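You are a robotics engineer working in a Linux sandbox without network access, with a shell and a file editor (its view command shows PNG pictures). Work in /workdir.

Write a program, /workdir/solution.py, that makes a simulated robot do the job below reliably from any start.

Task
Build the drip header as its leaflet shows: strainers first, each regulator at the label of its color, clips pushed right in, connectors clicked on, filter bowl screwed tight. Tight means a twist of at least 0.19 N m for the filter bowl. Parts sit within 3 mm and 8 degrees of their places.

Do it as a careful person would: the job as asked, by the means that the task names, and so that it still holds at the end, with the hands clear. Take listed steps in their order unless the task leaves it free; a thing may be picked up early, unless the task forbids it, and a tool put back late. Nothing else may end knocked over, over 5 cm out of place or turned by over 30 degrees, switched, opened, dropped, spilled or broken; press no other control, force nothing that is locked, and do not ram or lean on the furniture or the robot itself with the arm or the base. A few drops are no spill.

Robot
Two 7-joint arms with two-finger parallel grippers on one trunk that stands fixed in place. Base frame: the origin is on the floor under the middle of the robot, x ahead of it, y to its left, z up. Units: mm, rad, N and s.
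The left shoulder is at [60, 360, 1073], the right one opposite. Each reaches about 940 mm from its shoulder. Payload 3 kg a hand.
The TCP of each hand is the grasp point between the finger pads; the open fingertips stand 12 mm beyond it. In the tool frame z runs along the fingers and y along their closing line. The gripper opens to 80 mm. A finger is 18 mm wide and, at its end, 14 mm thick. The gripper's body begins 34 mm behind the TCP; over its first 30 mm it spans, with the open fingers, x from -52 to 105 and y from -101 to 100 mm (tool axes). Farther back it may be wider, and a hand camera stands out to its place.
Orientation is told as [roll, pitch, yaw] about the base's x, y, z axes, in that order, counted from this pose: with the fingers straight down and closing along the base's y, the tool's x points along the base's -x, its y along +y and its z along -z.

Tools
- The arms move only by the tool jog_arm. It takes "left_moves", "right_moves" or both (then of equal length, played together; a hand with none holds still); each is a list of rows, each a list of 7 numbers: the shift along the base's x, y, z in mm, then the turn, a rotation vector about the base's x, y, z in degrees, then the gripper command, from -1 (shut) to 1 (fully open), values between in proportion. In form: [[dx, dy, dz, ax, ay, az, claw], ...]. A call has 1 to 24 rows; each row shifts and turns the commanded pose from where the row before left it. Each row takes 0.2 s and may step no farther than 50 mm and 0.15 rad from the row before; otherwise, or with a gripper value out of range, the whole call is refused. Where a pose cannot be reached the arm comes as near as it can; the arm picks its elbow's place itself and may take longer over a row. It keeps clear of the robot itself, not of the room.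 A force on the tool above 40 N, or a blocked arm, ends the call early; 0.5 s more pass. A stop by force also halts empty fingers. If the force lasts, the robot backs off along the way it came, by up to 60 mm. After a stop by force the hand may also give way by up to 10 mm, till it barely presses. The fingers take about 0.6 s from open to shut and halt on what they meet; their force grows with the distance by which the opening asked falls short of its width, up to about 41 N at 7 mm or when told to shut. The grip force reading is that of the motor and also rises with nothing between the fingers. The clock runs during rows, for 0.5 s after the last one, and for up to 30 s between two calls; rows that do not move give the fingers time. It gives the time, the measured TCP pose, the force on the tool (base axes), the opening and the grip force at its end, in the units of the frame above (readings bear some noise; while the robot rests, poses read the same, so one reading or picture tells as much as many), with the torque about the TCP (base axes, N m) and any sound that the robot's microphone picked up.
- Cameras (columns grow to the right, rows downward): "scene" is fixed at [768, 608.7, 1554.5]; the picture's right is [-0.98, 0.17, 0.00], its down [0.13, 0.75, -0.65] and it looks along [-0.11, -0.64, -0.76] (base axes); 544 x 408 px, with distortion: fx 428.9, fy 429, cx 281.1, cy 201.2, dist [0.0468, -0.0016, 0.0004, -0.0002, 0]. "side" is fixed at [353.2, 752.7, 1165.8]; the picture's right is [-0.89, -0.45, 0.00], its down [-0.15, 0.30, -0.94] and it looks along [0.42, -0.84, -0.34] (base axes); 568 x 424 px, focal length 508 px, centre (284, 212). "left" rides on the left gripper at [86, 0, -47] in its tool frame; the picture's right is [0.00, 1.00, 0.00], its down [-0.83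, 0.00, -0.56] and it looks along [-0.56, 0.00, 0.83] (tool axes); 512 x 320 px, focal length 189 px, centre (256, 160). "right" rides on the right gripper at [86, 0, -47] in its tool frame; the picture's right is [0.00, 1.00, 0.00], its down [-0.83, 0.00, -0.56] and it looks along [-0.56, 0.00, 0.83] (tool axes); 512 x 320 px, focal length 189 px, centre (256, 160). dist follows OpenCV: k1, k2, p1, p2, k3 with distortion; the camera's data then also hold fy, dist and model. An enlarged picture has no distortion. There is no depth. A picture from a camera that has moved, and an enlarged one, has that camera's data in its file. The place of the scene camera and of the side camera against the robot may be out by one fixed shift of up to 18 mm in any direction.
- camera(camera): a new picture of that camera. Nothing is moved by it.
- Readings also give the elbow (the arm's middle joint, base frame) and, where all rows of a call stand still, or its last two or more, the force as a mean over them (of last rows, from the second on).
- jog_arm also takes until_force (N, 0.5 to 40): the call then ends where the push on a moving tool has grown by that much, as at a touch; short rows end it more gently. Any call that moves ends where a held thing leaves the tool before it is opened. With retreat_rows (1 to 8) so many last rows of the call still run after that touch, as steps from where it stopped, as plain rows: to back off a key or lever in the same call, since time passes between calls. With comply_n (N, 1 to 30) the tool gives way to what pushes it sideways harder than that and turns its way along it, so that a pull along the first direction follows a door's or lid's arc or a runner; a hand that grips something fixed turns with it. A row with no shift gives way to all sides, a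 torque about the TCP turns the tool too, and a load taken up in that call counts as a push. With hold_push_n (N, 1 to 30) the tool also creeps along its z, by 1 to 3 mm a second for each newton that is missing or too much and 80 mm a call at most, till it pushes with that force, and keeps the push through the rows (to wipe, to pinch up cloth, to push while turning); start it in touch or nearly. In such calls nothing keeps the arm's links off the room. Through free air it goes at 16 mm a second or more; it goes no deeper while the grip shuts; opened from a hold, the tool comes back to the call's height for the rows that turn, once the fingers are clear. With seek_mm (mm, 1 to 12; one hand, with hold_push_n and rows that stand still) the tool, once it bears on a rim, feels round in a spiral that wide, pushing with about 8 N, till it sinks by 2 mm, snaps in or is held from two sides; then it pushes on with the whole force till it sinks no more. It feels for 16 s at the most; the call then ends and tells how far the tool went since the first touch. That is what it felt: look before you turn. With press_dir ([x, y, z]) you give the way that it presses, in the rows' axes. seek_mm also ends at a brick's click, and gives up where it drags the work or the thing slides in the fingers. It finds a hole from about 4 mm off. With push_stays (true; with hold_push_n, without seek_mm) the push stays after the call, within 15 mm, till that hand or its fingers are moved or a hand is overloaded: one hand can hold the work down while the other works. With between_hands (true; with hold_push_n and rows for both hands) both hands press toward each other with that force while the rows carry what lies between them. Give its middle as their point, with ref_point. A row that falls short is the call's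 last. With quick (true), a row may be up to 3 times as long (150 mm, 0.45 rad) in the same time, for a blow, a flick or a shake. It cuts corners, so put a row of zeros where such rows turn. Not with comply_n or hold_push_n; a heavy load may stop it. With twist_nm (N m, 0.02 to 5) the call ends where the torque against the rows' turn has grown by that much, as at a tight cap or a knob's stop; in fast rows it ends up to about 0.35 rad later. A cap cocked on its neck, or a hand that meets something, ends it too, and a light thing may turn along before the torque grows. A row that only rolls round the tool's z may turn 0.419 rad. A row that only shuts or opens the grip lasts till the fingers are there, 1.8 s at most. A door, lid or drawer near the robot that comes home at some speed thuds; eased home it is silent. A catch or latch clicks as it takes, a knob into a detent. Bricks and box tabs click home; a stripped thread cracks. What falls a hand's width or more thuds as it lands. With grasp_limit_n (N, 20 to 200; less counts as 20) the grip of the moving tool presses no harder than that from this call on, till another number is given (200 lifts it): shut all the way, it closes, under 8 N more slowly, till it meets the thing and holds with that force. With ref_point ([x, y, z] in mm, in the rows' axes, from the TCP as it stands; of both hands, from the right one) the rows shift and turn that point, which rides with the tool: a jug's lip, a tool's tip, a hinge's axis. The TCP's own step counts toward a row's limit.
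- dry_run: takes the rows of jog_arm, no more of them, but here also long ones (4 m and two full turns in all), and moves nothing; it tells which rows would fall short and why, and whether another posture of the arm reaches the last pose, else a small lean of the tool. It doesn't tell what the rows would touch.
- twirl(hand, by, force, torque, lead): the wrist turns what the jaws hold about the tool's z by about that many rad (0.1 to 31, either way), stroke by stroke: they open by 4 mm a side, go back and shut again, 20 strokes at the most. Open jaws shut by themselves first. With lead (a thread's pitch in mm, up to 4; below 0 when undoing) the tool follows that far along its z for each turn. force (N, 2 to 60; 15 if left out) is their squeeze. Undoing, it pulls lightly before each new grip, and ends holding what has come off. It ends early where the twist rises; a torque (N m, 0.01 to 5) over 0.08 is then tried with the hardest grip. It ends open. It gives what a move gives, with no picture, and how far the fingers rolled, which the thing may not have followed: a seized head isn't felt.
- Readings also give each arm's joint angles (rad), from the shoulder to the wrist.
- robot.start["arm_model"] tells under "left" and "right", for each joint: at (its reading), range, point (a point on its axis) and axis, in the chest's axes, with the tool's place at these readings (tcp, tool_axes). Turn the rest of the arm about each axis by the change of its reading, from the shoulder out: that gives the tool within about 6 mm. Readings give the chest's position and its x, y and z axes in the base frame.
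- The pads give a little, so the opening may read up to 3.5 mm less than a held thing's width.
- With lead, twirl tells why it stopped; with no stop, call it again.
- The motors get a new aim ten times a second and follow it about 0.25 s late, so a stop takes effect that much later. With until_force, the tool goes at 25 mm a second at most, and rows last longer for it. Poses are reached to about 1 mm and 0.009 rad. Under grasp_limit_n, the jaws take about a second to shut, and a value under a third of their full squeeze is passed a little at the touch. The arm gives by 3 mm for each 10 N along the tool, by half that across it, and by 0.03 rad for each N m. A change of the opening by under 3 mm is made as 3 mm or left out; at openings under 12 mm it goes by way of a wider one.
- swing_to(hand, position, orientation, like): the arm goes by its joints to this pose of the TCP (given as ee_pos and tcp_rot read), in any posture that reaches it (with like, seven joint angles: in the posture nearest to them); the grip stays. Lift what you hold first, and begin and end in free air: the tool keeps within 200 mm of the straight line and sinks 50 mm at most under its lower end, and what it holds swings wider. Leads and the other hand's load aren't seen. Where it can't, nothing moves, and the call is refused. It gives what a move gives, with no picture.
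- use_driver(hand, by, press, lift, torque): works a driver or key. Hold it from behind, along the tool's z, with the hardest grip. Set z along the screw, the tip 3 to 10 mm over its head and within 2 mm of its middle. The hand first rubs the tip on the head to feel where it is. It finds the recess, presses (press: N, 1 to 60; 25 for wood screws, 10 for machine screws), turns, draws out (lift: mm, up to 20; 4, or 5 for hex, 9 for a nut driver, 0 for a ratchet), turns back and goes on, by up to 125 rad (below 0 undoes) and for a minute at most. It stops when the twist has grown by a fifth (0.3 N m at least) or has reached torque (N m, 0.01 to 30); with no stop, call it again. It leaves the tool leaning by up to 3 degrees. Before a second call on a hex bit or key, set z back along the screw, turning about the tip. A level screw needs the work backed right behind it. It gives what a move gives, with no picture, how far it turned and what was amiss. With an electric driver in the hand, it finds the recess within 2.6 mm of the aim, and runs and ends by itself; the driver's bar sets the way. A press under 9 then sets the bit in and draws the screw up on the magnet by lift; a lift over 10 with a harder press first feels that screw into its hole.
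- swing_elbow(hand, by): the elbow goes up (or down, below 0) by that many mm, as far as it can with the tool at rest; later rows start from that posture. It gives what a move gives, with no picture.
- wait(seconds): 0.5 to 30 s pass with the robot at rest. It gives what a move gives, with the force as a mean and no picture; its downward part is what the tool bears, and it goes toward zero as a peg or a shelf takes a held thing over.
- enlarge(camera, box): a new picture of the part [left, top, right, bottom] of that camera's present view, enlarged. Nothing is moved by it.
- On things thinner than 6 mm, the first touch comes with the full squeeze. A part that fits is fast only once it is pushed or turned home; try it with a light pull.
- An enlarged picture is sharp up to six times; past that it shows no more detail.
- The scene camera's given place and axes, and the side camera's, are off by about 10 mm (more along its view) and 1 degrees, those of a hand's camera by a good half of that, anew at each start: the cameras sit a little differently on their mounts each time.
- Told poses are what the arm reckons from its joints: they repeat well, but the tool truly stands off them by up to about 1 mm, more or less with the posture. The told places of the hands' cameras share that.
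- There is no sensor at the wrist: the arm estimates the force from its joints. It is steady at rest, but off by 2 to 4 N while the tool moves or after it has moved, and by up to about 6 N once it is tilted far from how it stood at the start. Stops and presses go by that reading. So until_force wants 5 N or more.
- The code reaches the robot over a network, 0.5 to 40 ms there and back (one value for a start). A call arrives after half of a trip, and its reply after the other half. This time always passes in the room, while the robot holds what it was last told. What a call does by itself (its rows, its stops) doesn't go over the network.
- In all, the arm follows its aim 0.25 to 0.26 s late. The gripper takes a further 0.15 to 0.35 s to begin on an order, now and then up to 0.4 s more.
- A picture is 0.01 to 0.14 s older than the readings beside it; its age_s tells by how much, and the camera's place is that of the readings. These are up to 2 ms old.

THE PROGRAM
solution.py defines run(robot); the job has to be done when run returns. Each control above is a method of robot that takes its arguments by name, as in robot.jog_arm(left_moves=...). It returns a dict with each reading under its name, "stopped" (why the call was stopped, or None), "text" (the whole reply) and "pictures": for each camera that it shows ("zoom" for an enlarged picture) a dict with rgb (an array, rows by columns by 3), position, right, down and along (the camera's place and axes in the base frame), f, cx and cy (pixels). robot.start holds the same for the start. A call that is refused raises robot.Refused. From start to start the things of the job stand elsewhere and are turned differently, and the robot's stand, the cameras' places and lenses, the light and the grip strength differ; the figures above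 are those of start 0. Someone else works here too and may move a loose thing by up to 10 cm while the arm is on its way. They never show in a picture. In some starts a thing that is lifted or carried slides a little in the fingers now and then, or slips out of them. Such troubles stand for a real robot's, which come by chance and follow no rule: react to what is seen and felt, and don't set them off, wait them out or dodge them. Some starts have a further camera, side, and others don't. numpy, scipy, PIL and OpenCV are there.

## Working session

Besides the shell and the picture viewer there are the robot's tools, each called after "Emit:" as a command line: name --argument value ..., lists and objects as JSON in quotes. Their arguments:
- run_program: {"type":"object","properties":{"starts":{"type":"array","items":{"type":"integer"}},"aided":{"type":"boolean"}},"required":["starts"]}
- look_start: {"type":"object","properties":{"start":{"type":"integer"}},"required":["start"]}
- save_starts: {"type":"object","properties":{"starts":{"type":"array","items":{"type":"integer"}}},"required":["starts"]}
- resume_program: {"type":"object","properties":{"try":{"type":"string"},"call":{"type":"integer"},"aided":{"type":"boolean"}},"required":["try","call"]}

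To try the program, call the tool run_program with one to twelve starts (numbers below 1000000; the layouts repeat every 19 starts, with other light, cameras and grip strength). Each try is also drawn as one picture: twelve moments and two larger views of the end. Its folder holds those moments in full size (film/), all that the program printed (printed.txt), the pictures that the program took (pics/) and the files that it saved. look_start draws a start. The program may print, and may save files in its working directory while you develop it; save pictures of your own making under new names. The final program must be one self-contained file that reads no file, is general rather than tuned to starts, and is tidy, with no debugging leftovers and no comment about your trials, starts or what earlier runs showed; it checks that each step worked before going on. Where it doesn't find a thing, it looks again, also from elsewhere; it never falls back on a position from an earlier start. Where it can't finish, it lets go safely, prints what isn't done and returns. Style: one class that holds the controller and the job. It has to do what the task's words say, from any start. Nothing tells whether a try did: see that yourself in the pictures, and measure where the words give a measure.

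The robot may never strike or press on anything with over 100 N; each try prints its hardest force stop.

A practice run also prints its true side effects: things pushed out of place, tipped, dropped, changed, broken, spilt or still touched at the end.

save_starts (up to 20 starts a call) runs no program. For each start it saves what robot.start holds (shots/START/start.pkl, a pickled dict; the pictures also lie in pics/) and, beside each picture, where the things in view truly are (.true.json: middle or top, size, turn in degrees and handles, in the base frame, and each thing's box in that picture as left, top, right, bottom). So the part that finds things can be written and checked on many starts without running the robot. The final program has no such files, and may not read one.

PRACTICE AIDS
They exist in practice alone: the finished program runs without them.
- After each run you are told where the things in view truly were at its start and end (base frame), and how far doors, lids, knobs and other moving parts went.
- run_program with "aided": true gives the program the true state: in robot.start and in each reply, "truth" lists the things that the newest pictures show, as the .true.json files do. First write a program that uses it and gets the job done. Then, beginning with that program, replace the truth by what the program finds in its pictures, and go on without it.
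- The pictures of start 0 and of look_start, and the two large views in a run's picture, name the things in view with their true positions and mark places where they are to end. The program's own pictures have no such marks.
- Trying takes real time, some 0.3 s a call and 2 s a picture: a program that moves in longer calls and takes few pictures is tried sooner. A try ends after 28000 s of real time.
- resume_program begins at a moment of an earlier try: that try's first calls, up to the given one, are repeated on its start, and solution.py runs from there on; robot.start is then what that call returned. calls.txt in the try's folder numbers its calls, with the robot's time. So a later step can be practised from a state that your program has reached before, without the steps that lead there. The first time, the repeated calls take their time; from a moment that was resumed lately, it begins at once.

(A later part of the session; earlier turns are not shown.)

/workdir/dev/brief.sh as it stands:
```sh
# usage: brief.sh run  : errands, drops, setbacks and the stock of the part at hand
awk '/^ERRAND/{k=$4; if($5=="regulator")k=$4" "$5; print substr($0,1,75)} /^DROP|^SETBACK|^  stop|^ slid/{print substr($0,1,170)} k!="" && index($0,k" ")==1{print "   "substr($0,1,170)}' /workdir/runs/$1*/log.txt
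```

```bash
cd /workdir && sed -n 1,330p src/p9_job.py
```

```text
# ---------------------------------------------------------------- the job

SIDES = {"left": 1, "right": -1}
BENCH = 740.0
STATIONS = ((585, 460), (745, 460), (745, 280), (745, 90), (585, 90), (585, 280))
OUTLOOKS = ((-15, 12, -1), (-65, 10, -1), (30, 10, -1), (-15, 35, -1), (-45, 45, 1))
NUDGES = ((0, 0), (0, 0), (1.5, 0), (-1.5, 0), (0, 1.5), (0, -1.5), (4, 0), (-4, 0), (0, 4), (0, -4))
THREAD_DEPTH, TIGHT_TWIST = 9.0, 0.45
PATIENCE = 9


class DripHeaderJob:
    """The controller of both arms, and the job that they do."""

    def __init__(self, robot):
        self.robot = robot
        self.readings = dict(robot.start)
        self.arms = {hand: arm_model(robot.start, hand) for hand in SIDES}
        self.openings = {hand: robot.start[hand + "_opening"] for hand in SIDES}
        self.cameras = {hand: Record(mount=TOLD_MOUNT, tint=None) for hand in SIDES}
        self.unparked = set(SIDES)
        self.bench = BENCH
        self.terrain, self.bare = np.full(MAP_SIZE, BENCH + 100, np.float32), None
        self.header, self.headers = None, {}
        self.fixed, self.loose, self.places = [], [], []
        self.held, self.surveyed = None, False

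    # ------------------------------------------------------------ motion

    def tool(self, hand):
        pose = shifted(*self.readings[hand + "_ee_pos"])
        pose[:3, :3] = Rotation.from_euler("xyz", self.readings[hand + "_tcp_rot"]).as_matrix()
        return pose @ leaning(0, 0, -1)

    def rows(self, hand, poses, step, turn):
        """Rows for jog_arm that lead through the poses, at most step mm and turn rad each."""
        poses = np.array([self.tool(hand), *poses])
        shifts, turns = difference(poses[:-1], poses[1:])
        lengths = np.maximum(np.linalg.norm(shifts, axis=1) / step, np.linalg.norm(turns, axis=1) / turn)
        marks = np.r_[0, np.cumsum(lengths + 1e-6)]
        stops = np.linspace(0, marks[-1], int(np.ceil(marks[-1])) + 1)
        leg = np.clip(np.searchsorted(marks, stops) - 1, 0, len(lengths) - 1)
        share = ((stops - marks[leg]) / np.diff(marks)[leg])[:, None]
        path = rotated(share * turns[leg]) @ poses[leg]
        path[:, :3, 3] = poses[leg, :3, 3] + share * shifts[leg]
        shifts, turns = difference(path[:-1], path[1:])
        return np.c_[shifts, np.degrees(turns), np.full(len(shifts), self.rest(hand)[0][6])].tolist()

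    def rest(self, hand, count=1):
        return [[0.0] * 6 + [float(np.clip(self.openings[hand] / 40 - 1, -1, 1))]] * count

    def jog(self, hand, rows, **options):
        """Plays rows; returns why they were stopped, if they were."""
        for first in range(0, len(rows), 24):
            self.readings.update(self.robot.jog_arm(**{hand + "_moves": rows[first:first + 24]}, **options))
            if self.readings["stopped"]:
                log("  stop", self.readings["time"], self.readings["stopped"][:150]) if "asked" not in self.readings["stopped"] else 0
                break
        return self.readings["stopped"]

    def move(self, hand, *poses, step=40, within=3.0):
        """Goes through free air by way of the poses."""
        for _ in range(3):
            stop = self.jog(hand, self.rows(hand, poses, step, 0.14) + self.rest(hand))
            require(not stop, f"the {hand} arm was stopped: {stop}")
            distance, angle = apart(self.tool(hand), poses[-1])
            if distance < within and angle < within:
                return
            poses = poses[-1:]
        require(distance < 4 and angle < 4, f"the {hand} arm fell short")

    def press(self, hand, goal, force):
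        """Goes slowly toward a pose till the push has grown by a force; returns whether it has."""
        step = max(1.5, apart(self.tool(hand), goal)[0] / 21)
        return bool(self.jog(hand, self.rows(hand, [goal], step, 0.03) + self.rest(hand, 2), until_force=force))

    def set_opening(self, hand, opening):
        self.openings[hand] = opening
        self.jog(hand, self.rest(hand, 4))

    def travel(self, hand, goal, opening=None):
        """Takes a hand up, over everything along the way of its joints, and down to a pose."""
        if hand not in self.unparked:
            self.park()
        self.unparked.add(hand)
        opening = self.openings[hand] if opening is None else opening
        arm, start = self.arms[hand], self.tool(hand)
        posture = inverse(arm, goal[None])[0][0]
        path = forward(arm, np.linspace(self.readings[hand + "_joint angles"], posture, 50))[0]
        path[0], path[-1] = start, goal
        bulk = hand_points(max(self.readings[hand + "_opening"], opening))
        if self.held and self.held.hand == hand:
            bulk = np.r_[bulk, placed(self.held.pose, self.held.body.corners)]
        heights = widened(relief(self.terrain, self.fixed + self.loose), 20)
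        level = (path[:, 2, 3] + overlap(heights, path, bulk)).max() + 18
        path[:, 2, 3] = np.maximum(np.linspace(start[2, 3], goal[2, 3], len(path)), level)
        if level > start[2, 3] + 1:
            self.move(hand, path[0])
        self.openings[hand] = opening
        self.move(hand, *path[1:])
        if level > goal[2, 3] + 1:
            self.move(hand, goal)

    def park(self):
        for hand in sorted(self.unparked):
            self.travel(hand, shifted(430, 520 * SIDES[hand], 1060) @ leaning(0, 20, -1))
            self.unparked.remove(hand)

    # ------------------------------------------------------------ sight

    def look(self, hand, target=None, zoom=1.36):
        """A picture by a hand's camera: around a target, or of all that lies ahead of the fingers."""
        tool, camera = self.tool(hand), self.cameras[hand]
        view = Record(hand=hand, tool=tool, camera=camera, f=189, centre=FILM / 2)
        spot = np.array([256, 0]) if target is None else project(view, target[None])[0][0]
        corner = np.clip(spot - FILM / zoom / 2, 0, FILM - FILM / zoom - 0.01)
        box = np.r_[corner, corner + FILM / zoom].tolist()
        picture = self.robot.enlarge(camera=hand, box=box)["pictures"]["zoom"]
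        view.rgb, view.f, view.centre = picture["rgb"], picture["f"], np.array([picture["cx"], picture["cy"]])
        view.smooth = cv2.GaussianBlur(view.rgb.astype(np.float32), (0, 0), 0.7)
        gap = shifted(y=self.readings[hand + "_opening"] / 2)
        view.own_hand = [Record(body=FINGER, pose=tool @ gap), Record(body=FINGER, pose=tool @ turned("z", 180) @ gap),
                         Record(body=PALM, pose=tool)]
        view.open = ~np.any([silhouette(view, each.body.pieces, each.pose, 1) for each in view.own_hand], 0)
        if camera.tint is not None:
            view.evidence = colour_evidence(view)
        return view

    def vantage(self, hand, target, orientation, distances):
        """A free pose of the tool, so turned, whose camera looks at a target from the first distance that will do."""
        camera = orientation @ self.cameras[hand].mount
        poses = shifted(*(target - np.outer(distances, camera[:3, 2]) - camera[:3, 3]).T) @ orientation
        heights = widened(relief(self.terrain, self.fixed + self.loose), 20)
        fit = (inverse(self.arms[hand], poses)[1] < 4) & (overlap(heights, poses, hand_points(80)) < -10)
        return poses[fit.argmax()] if fit.any() else None

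    def scan(self, offset):
        """Pictures of the whole bench from above, each hand taking its own side."""
        views = []
        for (hand, side), (x, y) in product(SIDES.items(), STATIONS):
            station = shifted(x + offset, side * (y - offset), 953 + abs(offset) / 2)
            self.travel(hand, station @ leaning(-10 * side * (y > 400), 34), 80)
            views.append(self.look(hand))
        return views

    def find_header(self, views):
        """Finds the header, fits each hand's camera to it, and reads the colours of its labels."""
        body = header_shape(["label"] * len(SOCKETS))
        x, y, yaw = (axis.ravel() for axis in np.meshgrid(range(650, 1000, 30), range(-250, 400, 40), (-20, 0, 20)))
        middle_views = [view for view in views if abs(view.tool[1, 3]) < 350]
        rough = climb(body, shifted(x, y, BENCH) @ turned("z", yaw), middle_views, freedom(20, 8), 8)
        close = []
        for hand, side in SIDES.items():
            target = placed(rough, np.array([[-10, np.clip(100 * side - rough[1, 3], -150, 20), 50]]))[0]
            own = [view for view in views if view.hand == hand and support(body, rough[None], [view])[0][0] > 12000]
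            for azimuth, tilt, camera_side in OUTLOOKS:
                pose = self.vantage(hand, target, leaning(side * azimuth, tilt, camera_side), range(230, 400, 20))
                if pose is not None:
                    self.travel(hand, pose)
                    own.append(self.look(hand, target, 2))
            guesses = [climb(body, rough[None], [view], freedom(8, 0), 7) for view in own]
            self.headers[hand], edges = fit_edges(body, rough, own, freedom(10, 2, 10),
                                                  (3, 3, 2.5, 2, 2, 1.5, 1.5, 1, 1), (), self.cameras[hand], guesses)
            log("header", hand, len(own), self.headers[hand][:3, 3], edges)
            require(edges > 0.62, "the header was not found")
            close += own
        left, right = self.headers.values()
        pose = nudged(left, np.hstack(difference(left, right)) / 2, left[:3, 3])
        labels = max(permutations(LABEL_COLOURS), key=lambda order: sum(
            sampled(view.evidence, *project(view, placed(pose, label_points(y)))[::2], CHANNELS.index(colour)).sum()
            for view in close for y, colour in zip(SOCKETS, order)))
        self.header, self.bench = Record(name="header", body=header_shape(labels), pose=pose), pose[2, 3]
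        steps = [[("strainer", y) for y in SOCKETS], [(label + " regulator", y) for label, y in zip(labels, SOCKETS)],
                 [("clip", y) for y in SOCKETS], [("connector", y) for y in SOCKETS],
                 [("screen", FILTER)], [("bowl", FILTER)]]
        self.places = [Record(name=name, step=number, seat=shifted(KINDS[name].seat[0], y, KINDS[name].seat[1]))
                       for number, step in enumerate(steps) for name, y in step]
        self.fixed = [self.header]
        log(labels)

    def get_bearings(self, offset):
        """Finds the header, the rack and the parts."""
        self.park()
        views = self.scan(offset)
        for hand, camera in self.cameras.items():
            camera.tint = bench_tint([view for view in views if view.hand == hand])
        for view in views:
            view.evidence = colour_evidence(view)
        self.find_header(views)
        for view in views:
            explain(view, self.header)
        for fit in find(RACK, [STANDING], 1, views, np.full(MAP_SIZE, self.bench), self.fixed, loose=False):
            self.fixed.append(Record(name="rack", body=RACK, pose=fit.pose))
            log("rack", fit.pose[:3, 3], fit.colours, fit.edges)
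        self.take_stock(views)

    def take_stock(self, views):
        """Finds every part that is still to be mounted, and the room that the hands have."""
        for view in views:
            set_aside(view, self.fixed, self.bench)
        self.bare, self.terrain = chart(views, self.bench)
        floor = relief(np.full(MAP_SIZE, self.bench, np.float32), self.fixed).clip(max=self.bench + 17)
        self.loose, self.surveyed = [], True
        for name, kind in KINDS.items():
            count = sum(place.name == name for place in self.places)
            if count:
                fits = find(kind.body, kind.rests, count, views, floor, self.fixed + self.loose)
                self.loose += [thing(name, self.grounded(fit)) for fit in fits]
                for view, fit in product(views, fits):
                    explain(view, fit)
                log(name, count, *[f"{middle(kind.body, f.pose).round()} {f.pose[2, 2]:.2f} {f.colours:.2f}/{f.edges:.2f}" for f in fits])

    def grounded(self, fit):
        """A fitted pose, set onto the bench if it nearly touches that."""
        gap = placed(fit.pose, fit.body.corners)[:, 2].min() - self.bench
        return shifted(z=-gap * (gap < 2)) @ fit.pose

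    def others(self, skipped):
        return [each for each in self.fixed + self.loose if each is not skipped]

    # ------------------------------------------------------------ plans

    def reliefs(self, skipped=None):
        heights = relief(self.terrain, self.others(skipped))
        return [widened(heights, margin) for margin in (1, 4, 8)]

    def holds(self, kind, poses, reliefs, wanted=True):
        """For each pose of a part, each hand and each wanted grip: the least cost of the hold, and the tool's pose."""
        tools = spins(kind.body, poses)[:, None] @ np.array([grip.pose for grip in kind.grips])[:, None]
        slant = 0.15 if kind.body.round else 0.4
        level = (np.abs(tools[..., 2, 1]) < slant) & (tools[..., 2, 2] < -0.3) & np.reshape(wanted, (-1, 1))
        costs = np.full((len(SIDES), *level.shape), np.inf)
        for index in np.flatnonzero(level.any((0, 2))):
            some = level[:, index]
            costs[:, :, index][:, some] = crowding(reliefs, tools[:, index][some], kind.grips[index])
        for arm, cost in zip(self.arms.values(), costs):
            cost[np.isfinite(cost)] += strains(arm, tools[np.isfinite(cost)])
        costs = costs.swapaxes(0, 1)
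        best = tools[np.arange(len(poses))[:, None, None], np.arange(len(kind.grips)), costs.argmin(-1)]
        return costs.min(-1) + [grip.cost / 2 for grip in kind.grips], best

    def spare_poses(self, kind, near, skipped):
        """Poses in which a part can rest on the bare bench, well away from all else."""
        free = (self.bare > 0) & (relief(self.terrain, self.others(skipped)) < self.bench + 1)
        room = cv2.distanceTransform(np.uint8(free), cv2.DIST_L2, 3)[::20, ::20]
        spots = np.argwhere(room > 0) * 20 + MAP_ORIGIN
        ranks = np.linalg.norm(spots - near[:2], axis=1) - 8 * np.minimum(room[room > 0], 70)
        chosen = []
        for spot in spots[np.argsort(ranks)]:
            if len(chosen) < 12 and all(np.linalg.norm(spot - other) > 55 for other in chosen):
                chosen.append(spot)
        ways = np.concatenate([yawed(kind.body, rest, 30) for rest in kind.rests])
        return (shifted(*np.transpose(chosen), self.bench)[:, None] @ ways).reshape(-1, 4, 4)

    def errand(self, deed, part, grips, picks, drops, targets, onward=0):
        """The cheapest way to take a part to one of the targets, given the holds at both ends."""
        costs = picks[0] + drops[0] + onward
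        target, arm, grip = np.unravel_index(costs.argmin(), costs.shape)
        return Record(deed=deed, cost=costs.min(), part=part, hand=list(SIDES)[arm], grip=grips[grip], place=None,
                      pick=picks[1][0, arm, grip], drop=drops[1][target, arm, grip], target=targets[target])

    def picks(self, part):
        return self.holds(part.kind, part.pose[None], self.reliefs(part))

    def plan(self, places):
        """The next errand: a part straight to the most awkward of the places, else to where it can be taken anew."""
        reliefs, wishes = self.reliefs(), []
        for place in places:
            kind = KINDS[place.name]
            target = self.header.pose @ place.seat @ shifted(*-kind.short * kind.way)
            before = np.linspace(0, kind.clear, 1 if kind.body.round else 5)
            costs, tools = self.holds(kind, target @ shifted(*np.outer(-kind.way, before)), reliefs)
            wishes.append((place, target[None], (costs.max(0, keepdims=True), tools[:1])))
        wishes.sort(key=lambda wish: -np.sort(wish[2][0].min(1).ravel())[:8].clip(max=20).sum())
        for place, target, drops in wishes:
            parts = [(part, self.picks(part)) for part in self.loose if part.name == place.name]
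            errands = [self.errand(self.insert, part, part.kind.grips, picks, drops, target) for part, picks in parts]
            for errand in errands:
                errand.place = place
            for part, picks in sorted(parts, key=lambda pair: pair[1][0].min()):
                if min(errand.cost for errand in errands) > 9 and np.isfinite(picks[0].min() + drops[0].min()):
                    errands.append(self.detour(part, picks, drops, target[0]))
            if errands and np.isfinite(min(errand.cost for errand in errands)):
                return min(errands, key=lambda errand: errand.cost)
        names = sorted({place.name for place in places})
        for errand in (errand for part in self.loose if part.name in names for errand in self.remedies(part)):
            if np.isfinite(errand.cost):
                return errand
        raise RuntimeError(f"no {' or '.join(names)} was found that can be taken to its place")

    def detour(self, part, picks, drops, target):
        """The errand that lays a part out so that it can then be taken to its target."""
        spare, reliefs = self.spare_poses(part.kind, (part.pose + target)[:3, 3] / 2, part), self.reliefs(part)
        stays = self.holds(part.kind, spare, reliefs, cheapest(picks, 12))
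        fit = np.isfinite(picks[0] + stays[0]).any((1, 2))
        onward = np.full((len(spare), 1, 1), np.inf)
        onward[fit] = (self.holds(part.kind, spare[fit], reliefs, cheapest(drops, 30))[0] + drops[0]).min(
            (1, 2), keepdims=True)
        return self.errand(self.set_down, part, part.kind.grips, picks, stays, spare, onward + 2)

    def remedies(self, part):
        """Errands that may help with a part for which there is no way to its place."""
        yield self.turning_over(part)
        costs, tools = self.holds(part.kind, part.pose[None], [widened(relief(self.terrain, self.fixed), 2)] * 3)
        best = np.unravel_index(costs.argmin(), costs.shape)
        bulk = hand_points(part.kind.grips[best[2]].opening)
        for other in self.loose if np.isfinite(costs[best]) else []:
            alone = widened(relief(np.zeros_like(self.terrain), [other]), 3)
            if other is not part and overlap(alone, tools[best][None], bulk) > -1:
                yield self.clearing(other, 3 * other.pose[:3, 3] - 2 * part.pose[:3, 3])
        yield self.dragging(part)

    def clearing(self, part, toward):
        """The errand that puts a part down elsewhere."""
        picks, spare = self.picks(part), self.spare_poses(part.kind, toward, None)
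        stays = self.holds(part.kind, spare, self.reliefs(), cheapest(picks, 12))
        return self.errand(self.set_down, part, part.kind.grips, picks, stays, spare)

    def turning_over(self, part):
        """The errand that lets a part go on the bare bench, turned as nearly upright as a hand can hold it."""
        picks, heights = self.picks(part), self.reliefs(part)[-1]
        ways = np.array([leaning(azimuth, tilt) @ turned("z", spin) for azimuth, tilt, spin
                         in product((-110, -90, -70, 70, 90, 110), (15, 35, 50), range(0, 360, 90))])
        ways = shifted(*self.spare_poses(part.kind, np.r_[620, part.pose[1, 3]], None)[0, :3, 3]) @ ways
        drops = np.full_like(picks[0], np.inf), picks[1].copy()
        for arm, index in np.argwhere(np.isfinite(picks[0][0]) & cheapest(picks, 20)):
            grip = part.kind.grips[index]
            corners = placed(inverted(grip.pose), part.body.corners)
```

```bash
cd /workdir && sed -n 330,660p src/p9_job.py
```

```text
            corners = placed(inverted(grip.pose), part.body.corners)
            tools = shifted(z=overlap(heights, ways, np.r_[hand_points(grip.opening), corners]) + 1) @ ways
            falls, ups = placed(tools, corners)[..., 2].min(1) - self.bench, (tools @ inverted(grip.pose))[:, 2]
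            costs = strains(list(self.arms.values())[arm], tools) + falls / 3 + 30 * (np.abs(ups[:, 0]) - ups[:, 2])
            drops[0][0, arm, index], drops[1][0, arm, index] = costs.min(), tools[costs.argmin()]
        errand = self.errand(self.set_down, part, part.kind.grips, picks, drops, [None])
        errand.target = errand.drop @ inverted(errand.grip.pose)
        return errand

    def dragging(self, part):
        """The errand that draws a part along the bench under the fingertips, best to where it can be gripped."""
        reliefs, skin = self.reliefs(part), placed(part.pose, part.body.points)
        top = np.r_[skin[skin[:, 2] > skin[:, 2].max() - 3, :2].mean(0), skin[:, 2].max()]
        lying = part.body.round and abs(part.pose[2, 2]) < 0.7
        ways = unit(np.outer([1, -1], part.pose[:3, 2] * (1, 1, 0))) if lying else ring(1, 0, 8)
        shifts = shifted(*(np.arange(5, 95, 5)[:, None, None] * ways).reshape(-1, 3).T)
        shrunk = cv2.erode(reliefs[0], np.ones((7, 7)))
        blocked = overlap(shrunk, shifts @ part.pose, part.body.points).reshape(-1, len(ways)) > 4
        picks = self.holds(FINGERTIPS, shifted(*top)[None], reliefs)
        ends = shifts[:, None, None] @ picks[1]
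        costs = np.stack([strains(arm, tools) + crowding(reliefs, tools, FINGERTIPS.grips[0]) for arm, tools
                          in zip(self.arms.values(), ends.swapaxes(0, 1).reshape(len(SIDES), -1, 4, 4))])
        costs = np.maximum.accumulate(costs.reshape(len(SIDES), *blocked.shape, -1), 1)
        costs[:, np.logical_or.accumulate(blocked)] = costs[:, :4] = np.inf
        costs = costs.reshape(len(SIDES), len(shifts), -1).swapaxes(0, 1)
        onward, fit = np.zeros((len(shifts), 1, 1)), np.isfinite(costs + picks[0]).any((1, 2))
        onward[fit] = self.holds(part.kind, shifts[fit] @ part.pose, reliefs)[0].min((1, 2), keepdims=True)
        onward = 3 * onward.clip(max=20) + shifts[:, :1, 3:] / 30
        return self.errand(self.drag, part, FINGERTIPS.grips, picks, (costs, ends), shifts @ part.pose, onward)

    # ------------------------------------------------------------ handling

    def approach(self, errand):
        """Looks at a part anew while the hand comes down over it; returns the pose in which to take it."""
        hand, part = errand.hand, errand.part
        hold, views, fit = inverted(part.pose) @ errand.pick, [], part
        self.travel(hand, shifted(z=110) @ errand.pick, errand.grip.opening)
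        for height in (45, 30):
            views.append(self.look(hand, middle(part.body, fit.pose), 2.5))
            starts = [fit.pose, climb(part.body, fit.pose[None], views, freedom(3, 0), 5)]
            fit = max([appraised(part.body, start, views, freedom(2, 3, 1, 2), (3, 2, 1.5, 1, 1), self.others(part))
                       for start in starts], key=lambda fit: fit.edges)
            log(" hover", *difference(part.pose, fit.pose), fit.colours, fit.edges)
            dump("hover", part.name, fit.pose, views, self.others(part)) if height == 30 or not (fit.edges > 0.6 and fit.colours > 0.1) else 0
            require(fit.edges > 0.6 and fit.colours > 0.1, f"the {part.name} is not where it was")
            pick = levelled(part, self.grounded(fit) @ hold)
            self.move(hand, shifted(z=height) @ pick, within=height / 50)
        part.pose = self.grounded(fit)
        return pick

    def grasp(self, errand, pose):
        hand, part = errand.hand, errand.part
        self.press(hand, pose, 8)
        require(apart(self.tool(hand), pose)[0] < 3, f"something is in the way of the {part.name}")
        self.held = Record(hand=hand, part=part, body=part.body, grip=errand.grip,
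                           pose=inverted(self.tool(hand)) @ part.pose)
        self.set_opening(hand, 0)
        self.check_grip()

    def fetch(self, errand):
        self.grasp(errand, self.approach(errand))
        self.loose = [other for other in self.loose if other is not errand.part]
        self.move(errand.hand, shifted(z=25) @ self.tool(errand.hand), step=8)

    def gripping(self):
        return -4 < self.readings[self.held.hand + "_opening"] - self.held.grip.width < 2

    def check_grip(self):
        log(" grip", self.readings[self.held.hand + "_opening"], self.readings[self.held.hand + "_finger_force"])
        require(self.gripping(), f"the {self.held.part.name} is not in the fingers")

    def sight_held(self):
        """Measures how the held part sits in the fingers; returns the view."""
        held, tool = self.held, self.tool(self.held.hand)
        self.check_grip()
        pose, axes = tool @ held.pose, tool[:3, :3].T
        view = self.look(held.hand, middle(held.body, pose), 2)
        play = np.block([[np.diag([2, 0.5, 2]) @ axes, np.zeros((3, 3))],
                         [np.zeros((3, 3)), np.diag(np.radians([0.5, 4, 0.5])) @ axes]])
        dump("held", held.part.name, pose, [view], self.others(None))
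        fit = appraised(held.body, pose, [view], play, (2.5, 1.5, 1, 0.7, 0.7), self.others(None))
        log(" held", axes @ (middle(held.body, fit.pose) - middle(held.body, pose)), np.degrees(axes @ difference(pose, fit.pose)[1]), fit.edges)
        if fit.edges < 0.75:
            slides = np.array(list(product((-3, 0, 3), [0], (-3, 0, 3), [0], (-3, 0, 3), [0]))) @ play
            fits = [appraised(held.body, start, [view], play, (4, 3, 2, 1.5, 1, 0.7), self.others(None))
                    for start in nudged(pose, slides, tool[:3, 3])]
            fit = max([fit, *fits], key=lambda fit: fit.edges - sum(apart(pose, fit.pose)) / 100)
            log(" slid", axes @ (middle(held.body, fit.pose) - middle(held.body, pose)), np.degrees(axes @ difference(pose, fit.pose)[1]), fit.edges)
        require(fit.edges > 0.4, f"the {held.part.name} sits askew in the fingers")
        held.pose = inverted(tool) @ fit.pose
        return view

    def held_pose(self):
        return self.tool(self.held.hand) @ self.held.pose

    def holding_at(self, target, short=0):
        """The tool's pose, turned no more than need be, that has the held part short of a target by some mm."""
        pose, target = self.held_pose(), target @ shifted(*-short * self.held.part.kind.way)
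        if self.held.body.round:
            turn = np.cross(pose[:3, 2], target[:3, 2])
            target = nudged(pose, np.r_[target[:3, 3] - pose[:3, 3], turn], pose[:3, 3])
        return target @ inverted(self.held.pose)

    def let_go(self):
        self.held.part.pose = self.held_pose()
        held, self.held = self.held, None
        self.set_opening(held.hand, held.grip.opening)
        self.move(held.hand, shifted(z=60) @ self.tool(held.hand), step=20)

    def set_down(self, errand):
        hand, part = errand.hand, errand.part
        self.fetch(errand)
        self.travel(hand, shifted(z=25) @ errand.drop)
        self.sight_held()
        self.move(hand, self.holding_at(shifted(z=10) @ errand.target))
        self.press(hand, self.holding_at(shifted(z=-0.5) @ errand.target), 6)
        self.let_go()
        self.loose.append(part)
        self.surveyed = any(abs(rest[2, 2] - errand.target[2, 2]) < 0.01 for rest in part.kind.rests)

    def drag(self, errand):
        hand, shift = errand.hand, difference(errand.pick, errand.drop)[0]
        self.press(hand, shifted(z=-8) @ self.approach(errand), 5)
        self.surveyed = False
        for pose in shifted(*np.outer(shift, np.linspace(0.1, 1, 10))) @ self.tool(hand):
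            if self.jog(hand, self.rows(hand, [pose], 5, 0.1), hold_push_n=12, press_dir=DOWN.tolist()):
                break
        self.move(hand, shifted(z=50) @ self.tool(hand), step=15)

    def free_hand(self):
        """Puts whatever is still in the fingers down on the bare bench."""
        held = self.held
        self.set_opening(held.hand, 0)
        if self.readings[held.hand + "_opening"] > 2.5:
            kind, arm = held.part.kind, list(SIDES).index(held.hand)
            spare = self.spare_poses(kind, self.tool(held.hand)[:3, 3], None)
            costs, tools = self.holds(kind, spare, self.reliefs(), [grip is held.grip for grip in kind.grips])
            best, grip = np.unravel_index(costs[:, arm].argmin(), costs[:, arm].shape)
            require(np.isfinite(costs[best, arm, grip]), f"there is no room to put the {held.part.name} down")
            self.travel(held.hand, shifted(z=25) @ tools[best, arm, grip])
            self.press(held.hand, tools[best, arm, grip], 6)
        self.let_go()

    # ------------------------------------------------------------ mounting

    def sight_seat(self, place, view):
        """Where a view shows a place to be: by the header, and for a connector by its regulator too."""
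        seat, correction = self.header.pose @ place.seat, self.headers[view.hand] @ inverted(self.header.pose)
        for base in self.fixed:
            beneath = place.name == "connector" and "regulator" in base.name and apart(base.pose, seat)[0] < 60
            if base is self.header or beneath:
                near = [*self.others(base), Record(body=self.held.body, pose=self.held_pose())]
                pose, edges = fit_edges(base.body, correction @ base.pose, [view], freedom(0.8, 0.1, 0.5),
                                        (2, 1.5, 1, 1), near)
                log(" base", (pose @ inverted(base.pose) @ seat - correction @ seat)[:3, 3], edges)
                correction = pose @ inverted(base.pose) if edges > 0.6 else correction
        return correction @ seat

    def push_home(self, seat):
        """Eases the held part past the rim, then pushes it; returns whether it is in far enough to be let go."""
        hand, kind = self.held.hand, self.held.part.kind
        self.press(hand, self.holding_at(seat, kind.short), 8)
        log(" eased", shortfall(kind, self.held_pose(), seat), np.array(self.readings[hand + "_force"]))
        for _ in range(2):
            if kind.push and shortfall(kind, self.held_pose(), seat) < kind.entered:
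                self.press(hand, self.holding_at(seat, -kind.push), kind.push)
                log(" pushed", shortfall(kind, self.held_pose(), seat), np.array(self.readings[hand + "_force"]), [l for l in self.readings["text"].split("\n") if "heard" in l])
            if shortfall(kind, self.held_pose(), seat) < 2:
                break
        return shortfall(kind, self.held_pose(), seat) < min(kind.entered, kind.short + 7)

    def insert(self, errand):
        """Takes a part to its place, lines it up, pushes it home and lets go."""
        hand, part, kind = errand.hand, errand.part, errand.part.kind
        self.fetch(errand)
        self.travel(hand, shifted(*(kind.short - kind.clear) * kind.way) @ errand.drop)
        for nudge in NUDGES:
            seat = self.sight_seat(errand.place, self.sight_held()) @ shifted(*nudge @ np.eye(3)[kind.way == 0])
            self.move(hand, self.holding_at(seat, kind.clear - 5), within=0.4)
            if self.push_home(seat):
                self.let_go()
                require(self.confirm(errand), f"the {part.name} is not at its place")
                return
            self.move(hand, self.holding_at(seat, kind.clear), step=10)
        raise RuntimeError(f"the {part.name} does not go into its place")

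    def sight_mounted(self, hand, part, seat):
        """The best fit of a part at a seat, or on the way into it, in a new picture."""
        view = self.look(hand, middle(part.body, seat), 2.5)
        fits = [appraised(part.body, seat @ shifted(*-gap * part.kind.way), [view], freedom(1.5, 3, 2, 2),
                          (3, 2, 1.5, 1, 1), self.others(part)) for gap in (0, 5, 10, 15)]
        dump("seated", part.name, seat, [view], self.others(part))
        log(" seated", *[f"{shortfall(part.kind, fit.pose, seat):.1f}:{fit.colours:.2f}/{fit.edges:.2f}" for fit in fits], *difference(seat, fits[0].pose))
        return max(fits, key=lambda fit: fit.merit - abs(shortfall(part.kind, fit.pose, seat)) / 100)

    def confirm(self, errand):
        """Looks whether a part is at its place, and takes hold again of one that stands short of its seat."""
        hand, part, place = errand.hand, errand.part, errand.place
        seat = self.headers[hand] @ place.seat
        for _ in range(3):
            fit = self.sight_mounted(hand, part, seat)
            gap = shortfall(part.kind, fit.pose, seat)
            if fit.edges < 0.62 or fit.colours < 0.05:
                return False
            if gap < part.kind.short + 2.5:
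                part.pose = self.header.pose @ place.seat
                self.fixed.append(part)
                self.places = [other for other in self.places if other is not place]
                return True
            part.pose = seat @ shifted(*-gap * part.kind.way)
            pose = part.pose @ inverted(errand.target) @ errand.drop
            self.move(hand, shifted(z=35) @ pose, within=0.6)
            self.grasp(errand, pose)
            self.push_home(seat)
            self.let_go()
        raise RuntimeError(f"the {part.name} stands short of its seat")

    def recover(self, errand, offset):
        """Empties the hand, sees whether a lost part has fallen into its place, and surveys the bench anew."""
        if self.held:
            self.free_hand()
        if errand and any(place is errand.place for place in self.places):
            self.travel(errand.hand, shifted(z=60) @ errand.drop, errand.grip.opening)
            self.confirm(errand)
        self.take_stock(self.scan(offset))

    def mount_parts(self):
        """Mounts the parts step by step; after any surprise the bench is surveyed anew."""
        errand, vain_rounds = None, 0
        while self.header is None or self.places:
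            require(vain_rounds < PATIENCE, "the work does not get on")
            before, offset = len(self.places), (0, 40, -30)[vain_rounds % 3]
            try:
                if self.header is None:
                    self.get_bearings(offset)
                if not self.surveyed:
                    self.recover(errand, offset)
                if self.places:
                    save(self)
                    errand = None
                    errand = self.plan([place for place in self.places if place.step == self.places[0].step])
                    log("ERRAND", self.readings["time"], errand.deed.__name__, errand.part.name, errand.hand, errand.cost, errand.place.seat[1, 3] if errand.place else errand.target[:3, 3], errand.grip.width, errand.pick[:3, 3], errand.pick[:3, 2], errand.drop[:3, 2])
                    errand.deed(errand)
            except (RuntimeError, self.robot.Refused) as trouble:
                print("Setback:", trouble)
                log("SETBACK", self.readings["time"], trouble)
                self.surveyed = False
            vain_rounds = vain_rounds + 1 if len(self.places) == before else 0

    def stroke_for(self, bowl):
        """The hand and its poses, clockwise round the bowl, for the longest stroke that has room."""
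        reliefs, strokes = self.reliefs(bowl), []
        for hand, tilt, side in product(SIDES, (20, 35, 45, 55, 62), (1, -1)):
            grip = Record(pose=shifted(z=68) @ leaning(0, tilt, side), width=48, opening=62)
            tools = self.headers[hand] @ inverted(self.header.pose) @ bowl.pose
            tools = tools @ turned("z", np.arange(120, -121, -5)) @ grip.pose
            postures, costs = inverse(self.arms[hand], tools)
            costs += crowding(reliefs, tools, grip)
            smooth = np.abs(np.diff(postures, axis=0)).max(1) < 0.35
            strokes += [(costs[first:last + 1].max() + 80 / (last - first), hand, tools[first:last + 1])
                        for first, last in combinations(range(len(tools)), 2)
                        if 4 <= last - first <= 16 and smooth[first:last].all()]
        cost, hand, tools = min(strokes, key=lambda stroke: stroke[0])
        log("stroke", cost, hand, len(tools), tools[0][:3, 2], tools[-1][:3, 2], tools[0][2, 0])
        require(np.isfinite(cost), "there is no room to turn the bowl")
        return hand, tools

    def turn_bowl(self, hand, tools, limit, **options):
        """Turns the bowl stroke by stroke, till three in a row are stopped or a limit in degrees is reached."""
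        self.travel(hand, tools[0], 62)
        angle = refusals = 0
        while refusals < 3 and angle < limit:
            self.set_opening(hand, 0)
            require(self.readings[hand + "_opening"] > 40, "the bowl is not in the fingers")
            stop = self.jog(hand, self.rows(hand, tools[1:], 5, 0.065), **options)
            done = apart(tools[0], self.tool(hand))[1]
            angle, refusals = angle + done, refusals + 1 if stop else 0
            log(" turn", done, angle, bool(stop), np.array(self.readings[hand + "_wrist_torque"]), [l for l in self.readings["text"].split("\n") if "heard" in l])
            self.set_opening(hand, 62)
            self.move(hand, *tools[:round(done / 5) + 1][::-1])
        self.move(hand, shifted(z=60) @ tools[0])
        return angle, refusals == 3

    def tighten_bowl(self):
        """Screws the bowl down till the twist rises; one that jams high on its thread is backed off first."""
        save(self)
        bowl, angle = self.fixed[-1], 0
        hand, tools = self.stroke_for(bowl)
        home = self.headers[hand] @ inverted(self.header.pose) @ bowl.pose @ shifted(z=-THREAD_DEPTH)
        for _ in range(3):
            try:
                if angle:
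                    self.turn_bowl(hand, tools[::-1], angle + 90)
                angle, tight = self.turn_bowl(hand, tools, 6 * 360, twist_nm=TIGHT_TWIST)
                if tight and shortfall(bowl.kind, self.sight_mounted(hand, bowl, home).pose, home) < THREAD_DEPTH / 2:
                    return
                angle *= tight
            except (RuntimeError, self.robot.Refused) as trouble:
                print("Setback:", trouble)
                log("SETBACK", self.readings["time"], trouble)
                angle = 0
                self.set_opening(hand, 62)
        raise RuntimeError("the bowl does not get tight")

    def withdraw(self):
        """Leaves nothing in the fingers and takes both hands clear of the bench."""
        try:
            if self.held:
                self.free_hand()
            self.park()
        except (RuntimeError, self.robot.Refused) as trouble:
            print("The hands are not clear:", trouble)

    def run(self):
        try:
            self.mount_parts()
            self.tighten_bowl()
            print("The drip header is built.")
        except (RuntimeError, self.robot.Refused) as trouble:
            missing = ", ".join(place.name for place in self.places) if self.header else "all parts"
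            print(f"Not done, as {trouble}. Still to mount: {missing or 'nothing'}. The bowl is not screwed tight.")
        self.withdraw()


def run(robot):
    DripHeaderJob(robot).run()
```

```bash
cd /workdir && ls runs | tail -12; ls runs/027*/ | head -50; sh dev/brief.sh 027; grep -n -i "force\|stop" runs/027*/calls.txt | tail -30
```

```text
021_start36
022_start20
022_start24
022_start28
022_start31
022_start33
022_start53
023_start53
024_start53
025_start28
026_start28
027_start28
calls.txt
dump001.pkl
dump002.pkl
dump003.pkl
dump004.pkl
dump005.pkl
dump006.pkl
dump007.pkl
dump008.pkl
dump009.pkl
film
film.png
log.txt
pics
printed.txt
solution.py
state0867.pkl
state0956.pkl
state1071.pkl
state1160.pkl
state1222.pkl
state1311.pkl
state1373.pkl
state1434.pkl
ERRAND 867.7 insert screen left 0.02 90.0 29.5 [887.15 360.47 784.71] [ 0.5
DROP screen [852.8 244.5 889.8]
SETBACK 892.1 dropped
   screen 1 [848. 242. 755.] 0.00 0.25/0.70
ERRAND 956.4 insert screen left 6.6 90.0 29.5 [842.86 227.85 756.71] [ 0.13
DROP screen [835.1 225.2 888.8]
SETBACK 993.1 dropped
SETBACK 1011.9 the screen is not in the fingers
   screen 1 [787. 324. 758.] 1.00 0.52/0.25
ERRAND 1071.8 set_down bowl left 0.89 [830.   367.25 765.51] 48 [818.4  275
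DROP bowl [821.2 291.  844.7]
SETBACK 1102.1 dropped
   bowl 1 [796. 319. 765.] 0.00 0.51/0.74
SETBACK 1160.5 no screen was found that can be taken to its place
   bowl 1 [796. 319. 766.] 0.00 0.45/0.77
ERRAND 1222.1 set_down bowl left 0.89 [810.   387.25 765.51] 48 [813.19 300
DROP bowl [815.4 322.  848.6]
SETBACK 1253.0 dropped
   bowl 1 [899. 246. 766.] 0.00 0.61/0.55
SETBACK 1311.2 no screen was found that can be taken to its place
   bowl 1 [897. 248. 765.] 0.00 0.47/0.51
SETBACK 1373.5 no screen was found that can be taken to its place
   bowl 1 [897. 248. 765.] 0.00 0.47/0.67
ERRAND 1434.4 set_down bowl left 3.36 [872.75 350.   765.51] 48 [875.73 262
 slid [ 1.31  0.41 -1.01] [ 0.1  -0.76  0.22] 0.67
```

```bash
cd /workdir && cat /tmp/stress.py; cat dev/resume.py; cat runs/027*/printed.txt
```

```text
def stress(j, seed, counts):
    rng = np.random.default_rng(seed)
    move = j.move

    def dropping(hand, *poses, **options):
        name = j.held and j.held.part.name.split()[-1]
        if j.held and len(poses) > 10 and j.surveyed and counts.get(name, 0) > 0 and True:
            counts[name] -= 1
            move(hand, *poses[:rng.integers(2, len(poses) // 2)])
            log("DROP", name, j.tool(hand)[:3, 3])
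            j.set_opening(hand, 70)
            j.openings[hand] = 0
            raise RuntimeError("dropped")
        move(hand, *poses, **options)
    j.move = dropping
    j.run()


def run(robot):
    j = restored(robot, "/workdir/runs/022_start28/state0869.pkl")
    stress(j, 3, dict(screen=2, bowl=2))


def restored(robot, path):
    s = pickle.load(open(path, "rb"))
    start = dict(pickle.load(open("/workdir/shots/0/start.pkl", "rb")))
    j = DripHeaderJob(Record(start=start))
    j.robot, j.readings = robot, dict(robot.start)
    for h, a in s["arms"].items():
        arm = j.arms[h]
        vars(arm).update(a)
        arm.keys = pose_keys(forward(arm, arm.postures)[0])
        arm.handicaps = np.float32(0.5 * (arm.keys ** 2).sum(1) + 0.06 * arm.postures[:, 4] ** 2)
    j.fixed = [Record(name=n, pose=p, body=header_shape(LABEL_COLOURS)) if n == "header" else Record(name=n, pose=p, body=RACK) if n == "rack" else thing(n, p) for n, p in s["fixed"]]
    j.loose = [thing(n, p) for n, p in s["loose"]]
    j.header, j.headers, j.cameras, j.places = j.fixed[0], s["headers"], s["cameras"], s["places"]
    j.bench = j.header.pose[2, 3]
    j.bare = np.kron(s["bare"], np.ones((5, 5))).astype(np.float32)
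    j.terrain = (np.kron(s["terrain"].astype(np.float32), np.ones((5, 5))) + j.bench).astype(np.float32)
    j.unparked, j.openings, j.surveyed = s["unparked"], s["openings"], True
    return j
Setback: dropped
Setback: dropped
Setback: the screen is not in the fingers
Setback: dropped
Setback: no screen was found that can be taken to its place
Setback: dropped
Setback: no screen was found that can be taken to its place
Setback: no screen was found that can be taken to its place
Not done, as the work does not get on. Still to mount: screen, bowl. The bowl is not screwed tight.
```

```bash
cd /workdir && cat runs/027*/log.txt | cut -c1-220 | head -40; wc -l runs/027*/calls.txt; sed -n 1,5p runs/027*/calls.txt | cut -c1-200; awk '{print}' runs/027*/calls.txt | cut -c1-150 | sed -n 455,560p
```

```text
ERRAND 867.7 insert screen left 0.02 90.0 29.5 [887.15 360.47 784.71] [ 0.57  0.   -0.82] [ 0.54 -0.2  -0.82]
 hover [ 0.02 -0.02 -0.16] [ 0.  0. -0.] 0.39 0.95
 hover [-0.02 -0.04 -0.3 ] [ 0.  0. -0.] 0.42 0.96
 grip 28.9 32.2
DROP screen [852.8 244.5 889.8]
SETBACK 892.1 dropped
 seated -1.0:0.28/0.19 5.7:0.18/0.20 10.4:0.09/0.21 15.6:-0.03/0.21 [ 0.17  0.17 -0.96] [0.01 0.01 0.  ]
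screen 1 [848. 242. 755.] 0.00 0.25/0.70
bowl 1 [797. 295. 766.] 0.00 0.66/0.54
ERRAND 956.4 insert screen left 6.6 90.0 29.5 [842.86 227.85 756.71] [ 0.13  0.4  -0.91] [ 0.16 -0.89 -0.42]
 hover [-0.05 -0.07 -0.74] [-0.01  0.   -0.  ] 0.21 0.98
 hover [ 0.05 -0.14 -0.65] [-0.01  0.   -0.  ] 0.3 1.0
 grip 28.9 32.2
DROP screen [835.1 225.2 888.8]
SETBACK 993.1 dropped
 seated -1.6:-0.01/0.60 3.9:0.06/0.76 11.2:-0.04/0.63 17.6:0.01/0.67 [-2.67  1.23 -1.61] [-0.01  0.04 -0.  ]
 grip 0.0 24.6
SETBACK 1011.9 the screen is not in the fingers
 seated -1.6:0.04/0.60 3.9:-0.06/0.69 11.4:-0.07/0.68 17.8:0.00/0.61 [-2.11  1.77 -1.57] [-0.01  0.02 -0.  ]
screen 1 [787. 324. 758.] 1.00 0.52/0.25
bowl 1 [807. 298. 765.] 0.00 0.40/0.77
ERRAND 1071.8 set_down bowl left 0.89 [830.   367.25 765.51] 48 [818.4  275.5  765.51] [-0. -0. -1.] [ 0. -0. -1.]
 hover [-0.4  -0.11  0.71] [ 0.02  0.01 -0.  ] 0.54 0.99
 hover [-0.45 -0.1   0.88] [0.02 0.01 0.  ] 0.54 0.99
 grip 47.9 32.1
DROP bowl [821.2 291.  844.7]
SETBACK 1102.1 dropped
screen 1 [1013.  350.  754.] 0.00 0.29/0.84
bowl 1 [796. 319. 765.] 0.00 0.51/0.74
SETBACK 1160.5 no screen was found that can be taken to its place
screen 1 [769. 339. 759.] 0.98 0.55/0.24
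bowl 1 [796. 319. 766.] 0.00 0.45/0.77
ERRAND 1222.1 set_down bowl left 0.89 [810.   387.25 765.51] 48 [813.19 300.65 765.51] [-0. -0. -1.] [ 0. -0. -1.]
 hover [-0.18 -0.26  0.55] [0.02 0.02 0.  ] 0.51 0.99
 hover [-0.25 -0.18  1.17] [0.02 0.02 0.  ] 0.52 0.99
 grip 47.9 32.0
DROP bowl [815.4 322.  848.6]
SETBACK 1253.0 dropped
screen 1
bowl 1 [899. 246. 766.] 0.00 0.61/0.55
754 runs/027_start28/calls.txt
1 2.6 s jog_arm
2 5.2 s jog_arm
3 10.3 s jog_arm
4 10.3 s enlarge
5 15.7 s jog_arm
455 853.8 s jog_arm
456 854.7 s jog_arm
457 859.2 s jog_arm
458 864.5 s jog_arm
459 866.2 s jog_arm
460 867.7 s jog_arm
461 867.7 s enlarge
462 869.5 s jog_arm
463 874.6 s jog_arm
464 875.8 s jog_arm
465 875.8 s enlarge
466 877.1 s jog_arm
467 878.0 s jog_arm
468 878.0 s enlarge
469 879.3 s jog_arm
470 884.4 s jog_arm
471 885.9 s jog_arm
472 887.5 s jog_arm
473 888.7 s jog_arm
474 890.2 s jog_arm
475 892.1 s jog_arm
476 894.4 s jog_arm
477 896.3 s jog_arm
478 897.8 s jog_arm
479 899.5 s jog_arm
480 899.5 s enlarge
481 905.2 s jog_arm
482 910.3 s jog_arm
483 910.3 s enlarge
484 915.8 s jog_arm
485 920.7 s jog_arm
486 920.7 s enlarge
487 922.8 s jog_arm
488 922.8 s enlarge
489 924.7 s jog_arm
490 924.7 s enlarge
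491 926.5 s jog_arm
492 926.6 s enlarge
493 928.6 s jog_arm
494 928.6 s enlarge
495 934.1 s jog_arm
496 938.0 s jog_arm
497 938.0 s enlarge
498 943.5 s jog_arm
499 948.6 s jog_arm
500 948.6 s enlarge
501 950.6 s jog_arm
502 950.6 s enlarge
503 952.6 s jog_arm
504 952.6 s enlarge
505 954.5 s jog_arm
506 954.5 s enlarge
507 956.4 s jog_arm
508 956.4 s enlarge
509 974.3 s jog_arm
510 978.2 s jog_arm
511 978.2 s enlarge
512 979.6 s jog_arm
513 979.6 s enlarge
514 980.8 s jog_arm
515 985.7 s jog_arm
516 987.4 s jog_arm
517 988.9 s jog_arm
518 990.3 s jog_arm
519 991.2 s jog_arm
520 993.1 s jog_arm
521 995.0 s jog_arm
522 996.9 s jog_arm
523 998.4 s jog_arm
524 1001.7 s jog_arm
525 1001.7 s enlarge
526 1002.8 s jog_arm
527 1003.7 s jog_arm
528 1004.6 s jog_arm
529 1010.0 s jog_arm
530 1011.9 s jog_arm
531 1013.2 s jog_arm
532 1014.9 s jog_arm
533 1016.4 s jog_arm
534 1017.3 s jog_arm
535 1017.3 s enlarge
536 1023.0 s jog_arm
537 1025.0 s jog_arm
538 1025.0 s enlarge
539 1030.5 s jog_arm
540 1035.4 s jog_arm
541 1035.4 s enlarge
542 1037.4 s jog_arm
543 1037.4 s enlarge
544 1039.4 s jog_arm
545 1039.4 s enlarge
546 1041.2 s jog_arm
547 1041.2 s enlarge
548 1043.2 s jog_arm
549 1043.2 s enlarge
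550 1048.7 s jog_arm
551 1053.8 s jog_arm
552 1053.8 s enlarge
553 1059.2 s jog_arm
554 1064.1 s jog_arm
555 1064.1 s enlarge
556 1066.1 s jog_arm
557 1066.1 s enlarge
558 1068.1 s jog_arm
559 1068.1 s enlarge
560 1070.0 s jog_arm
```

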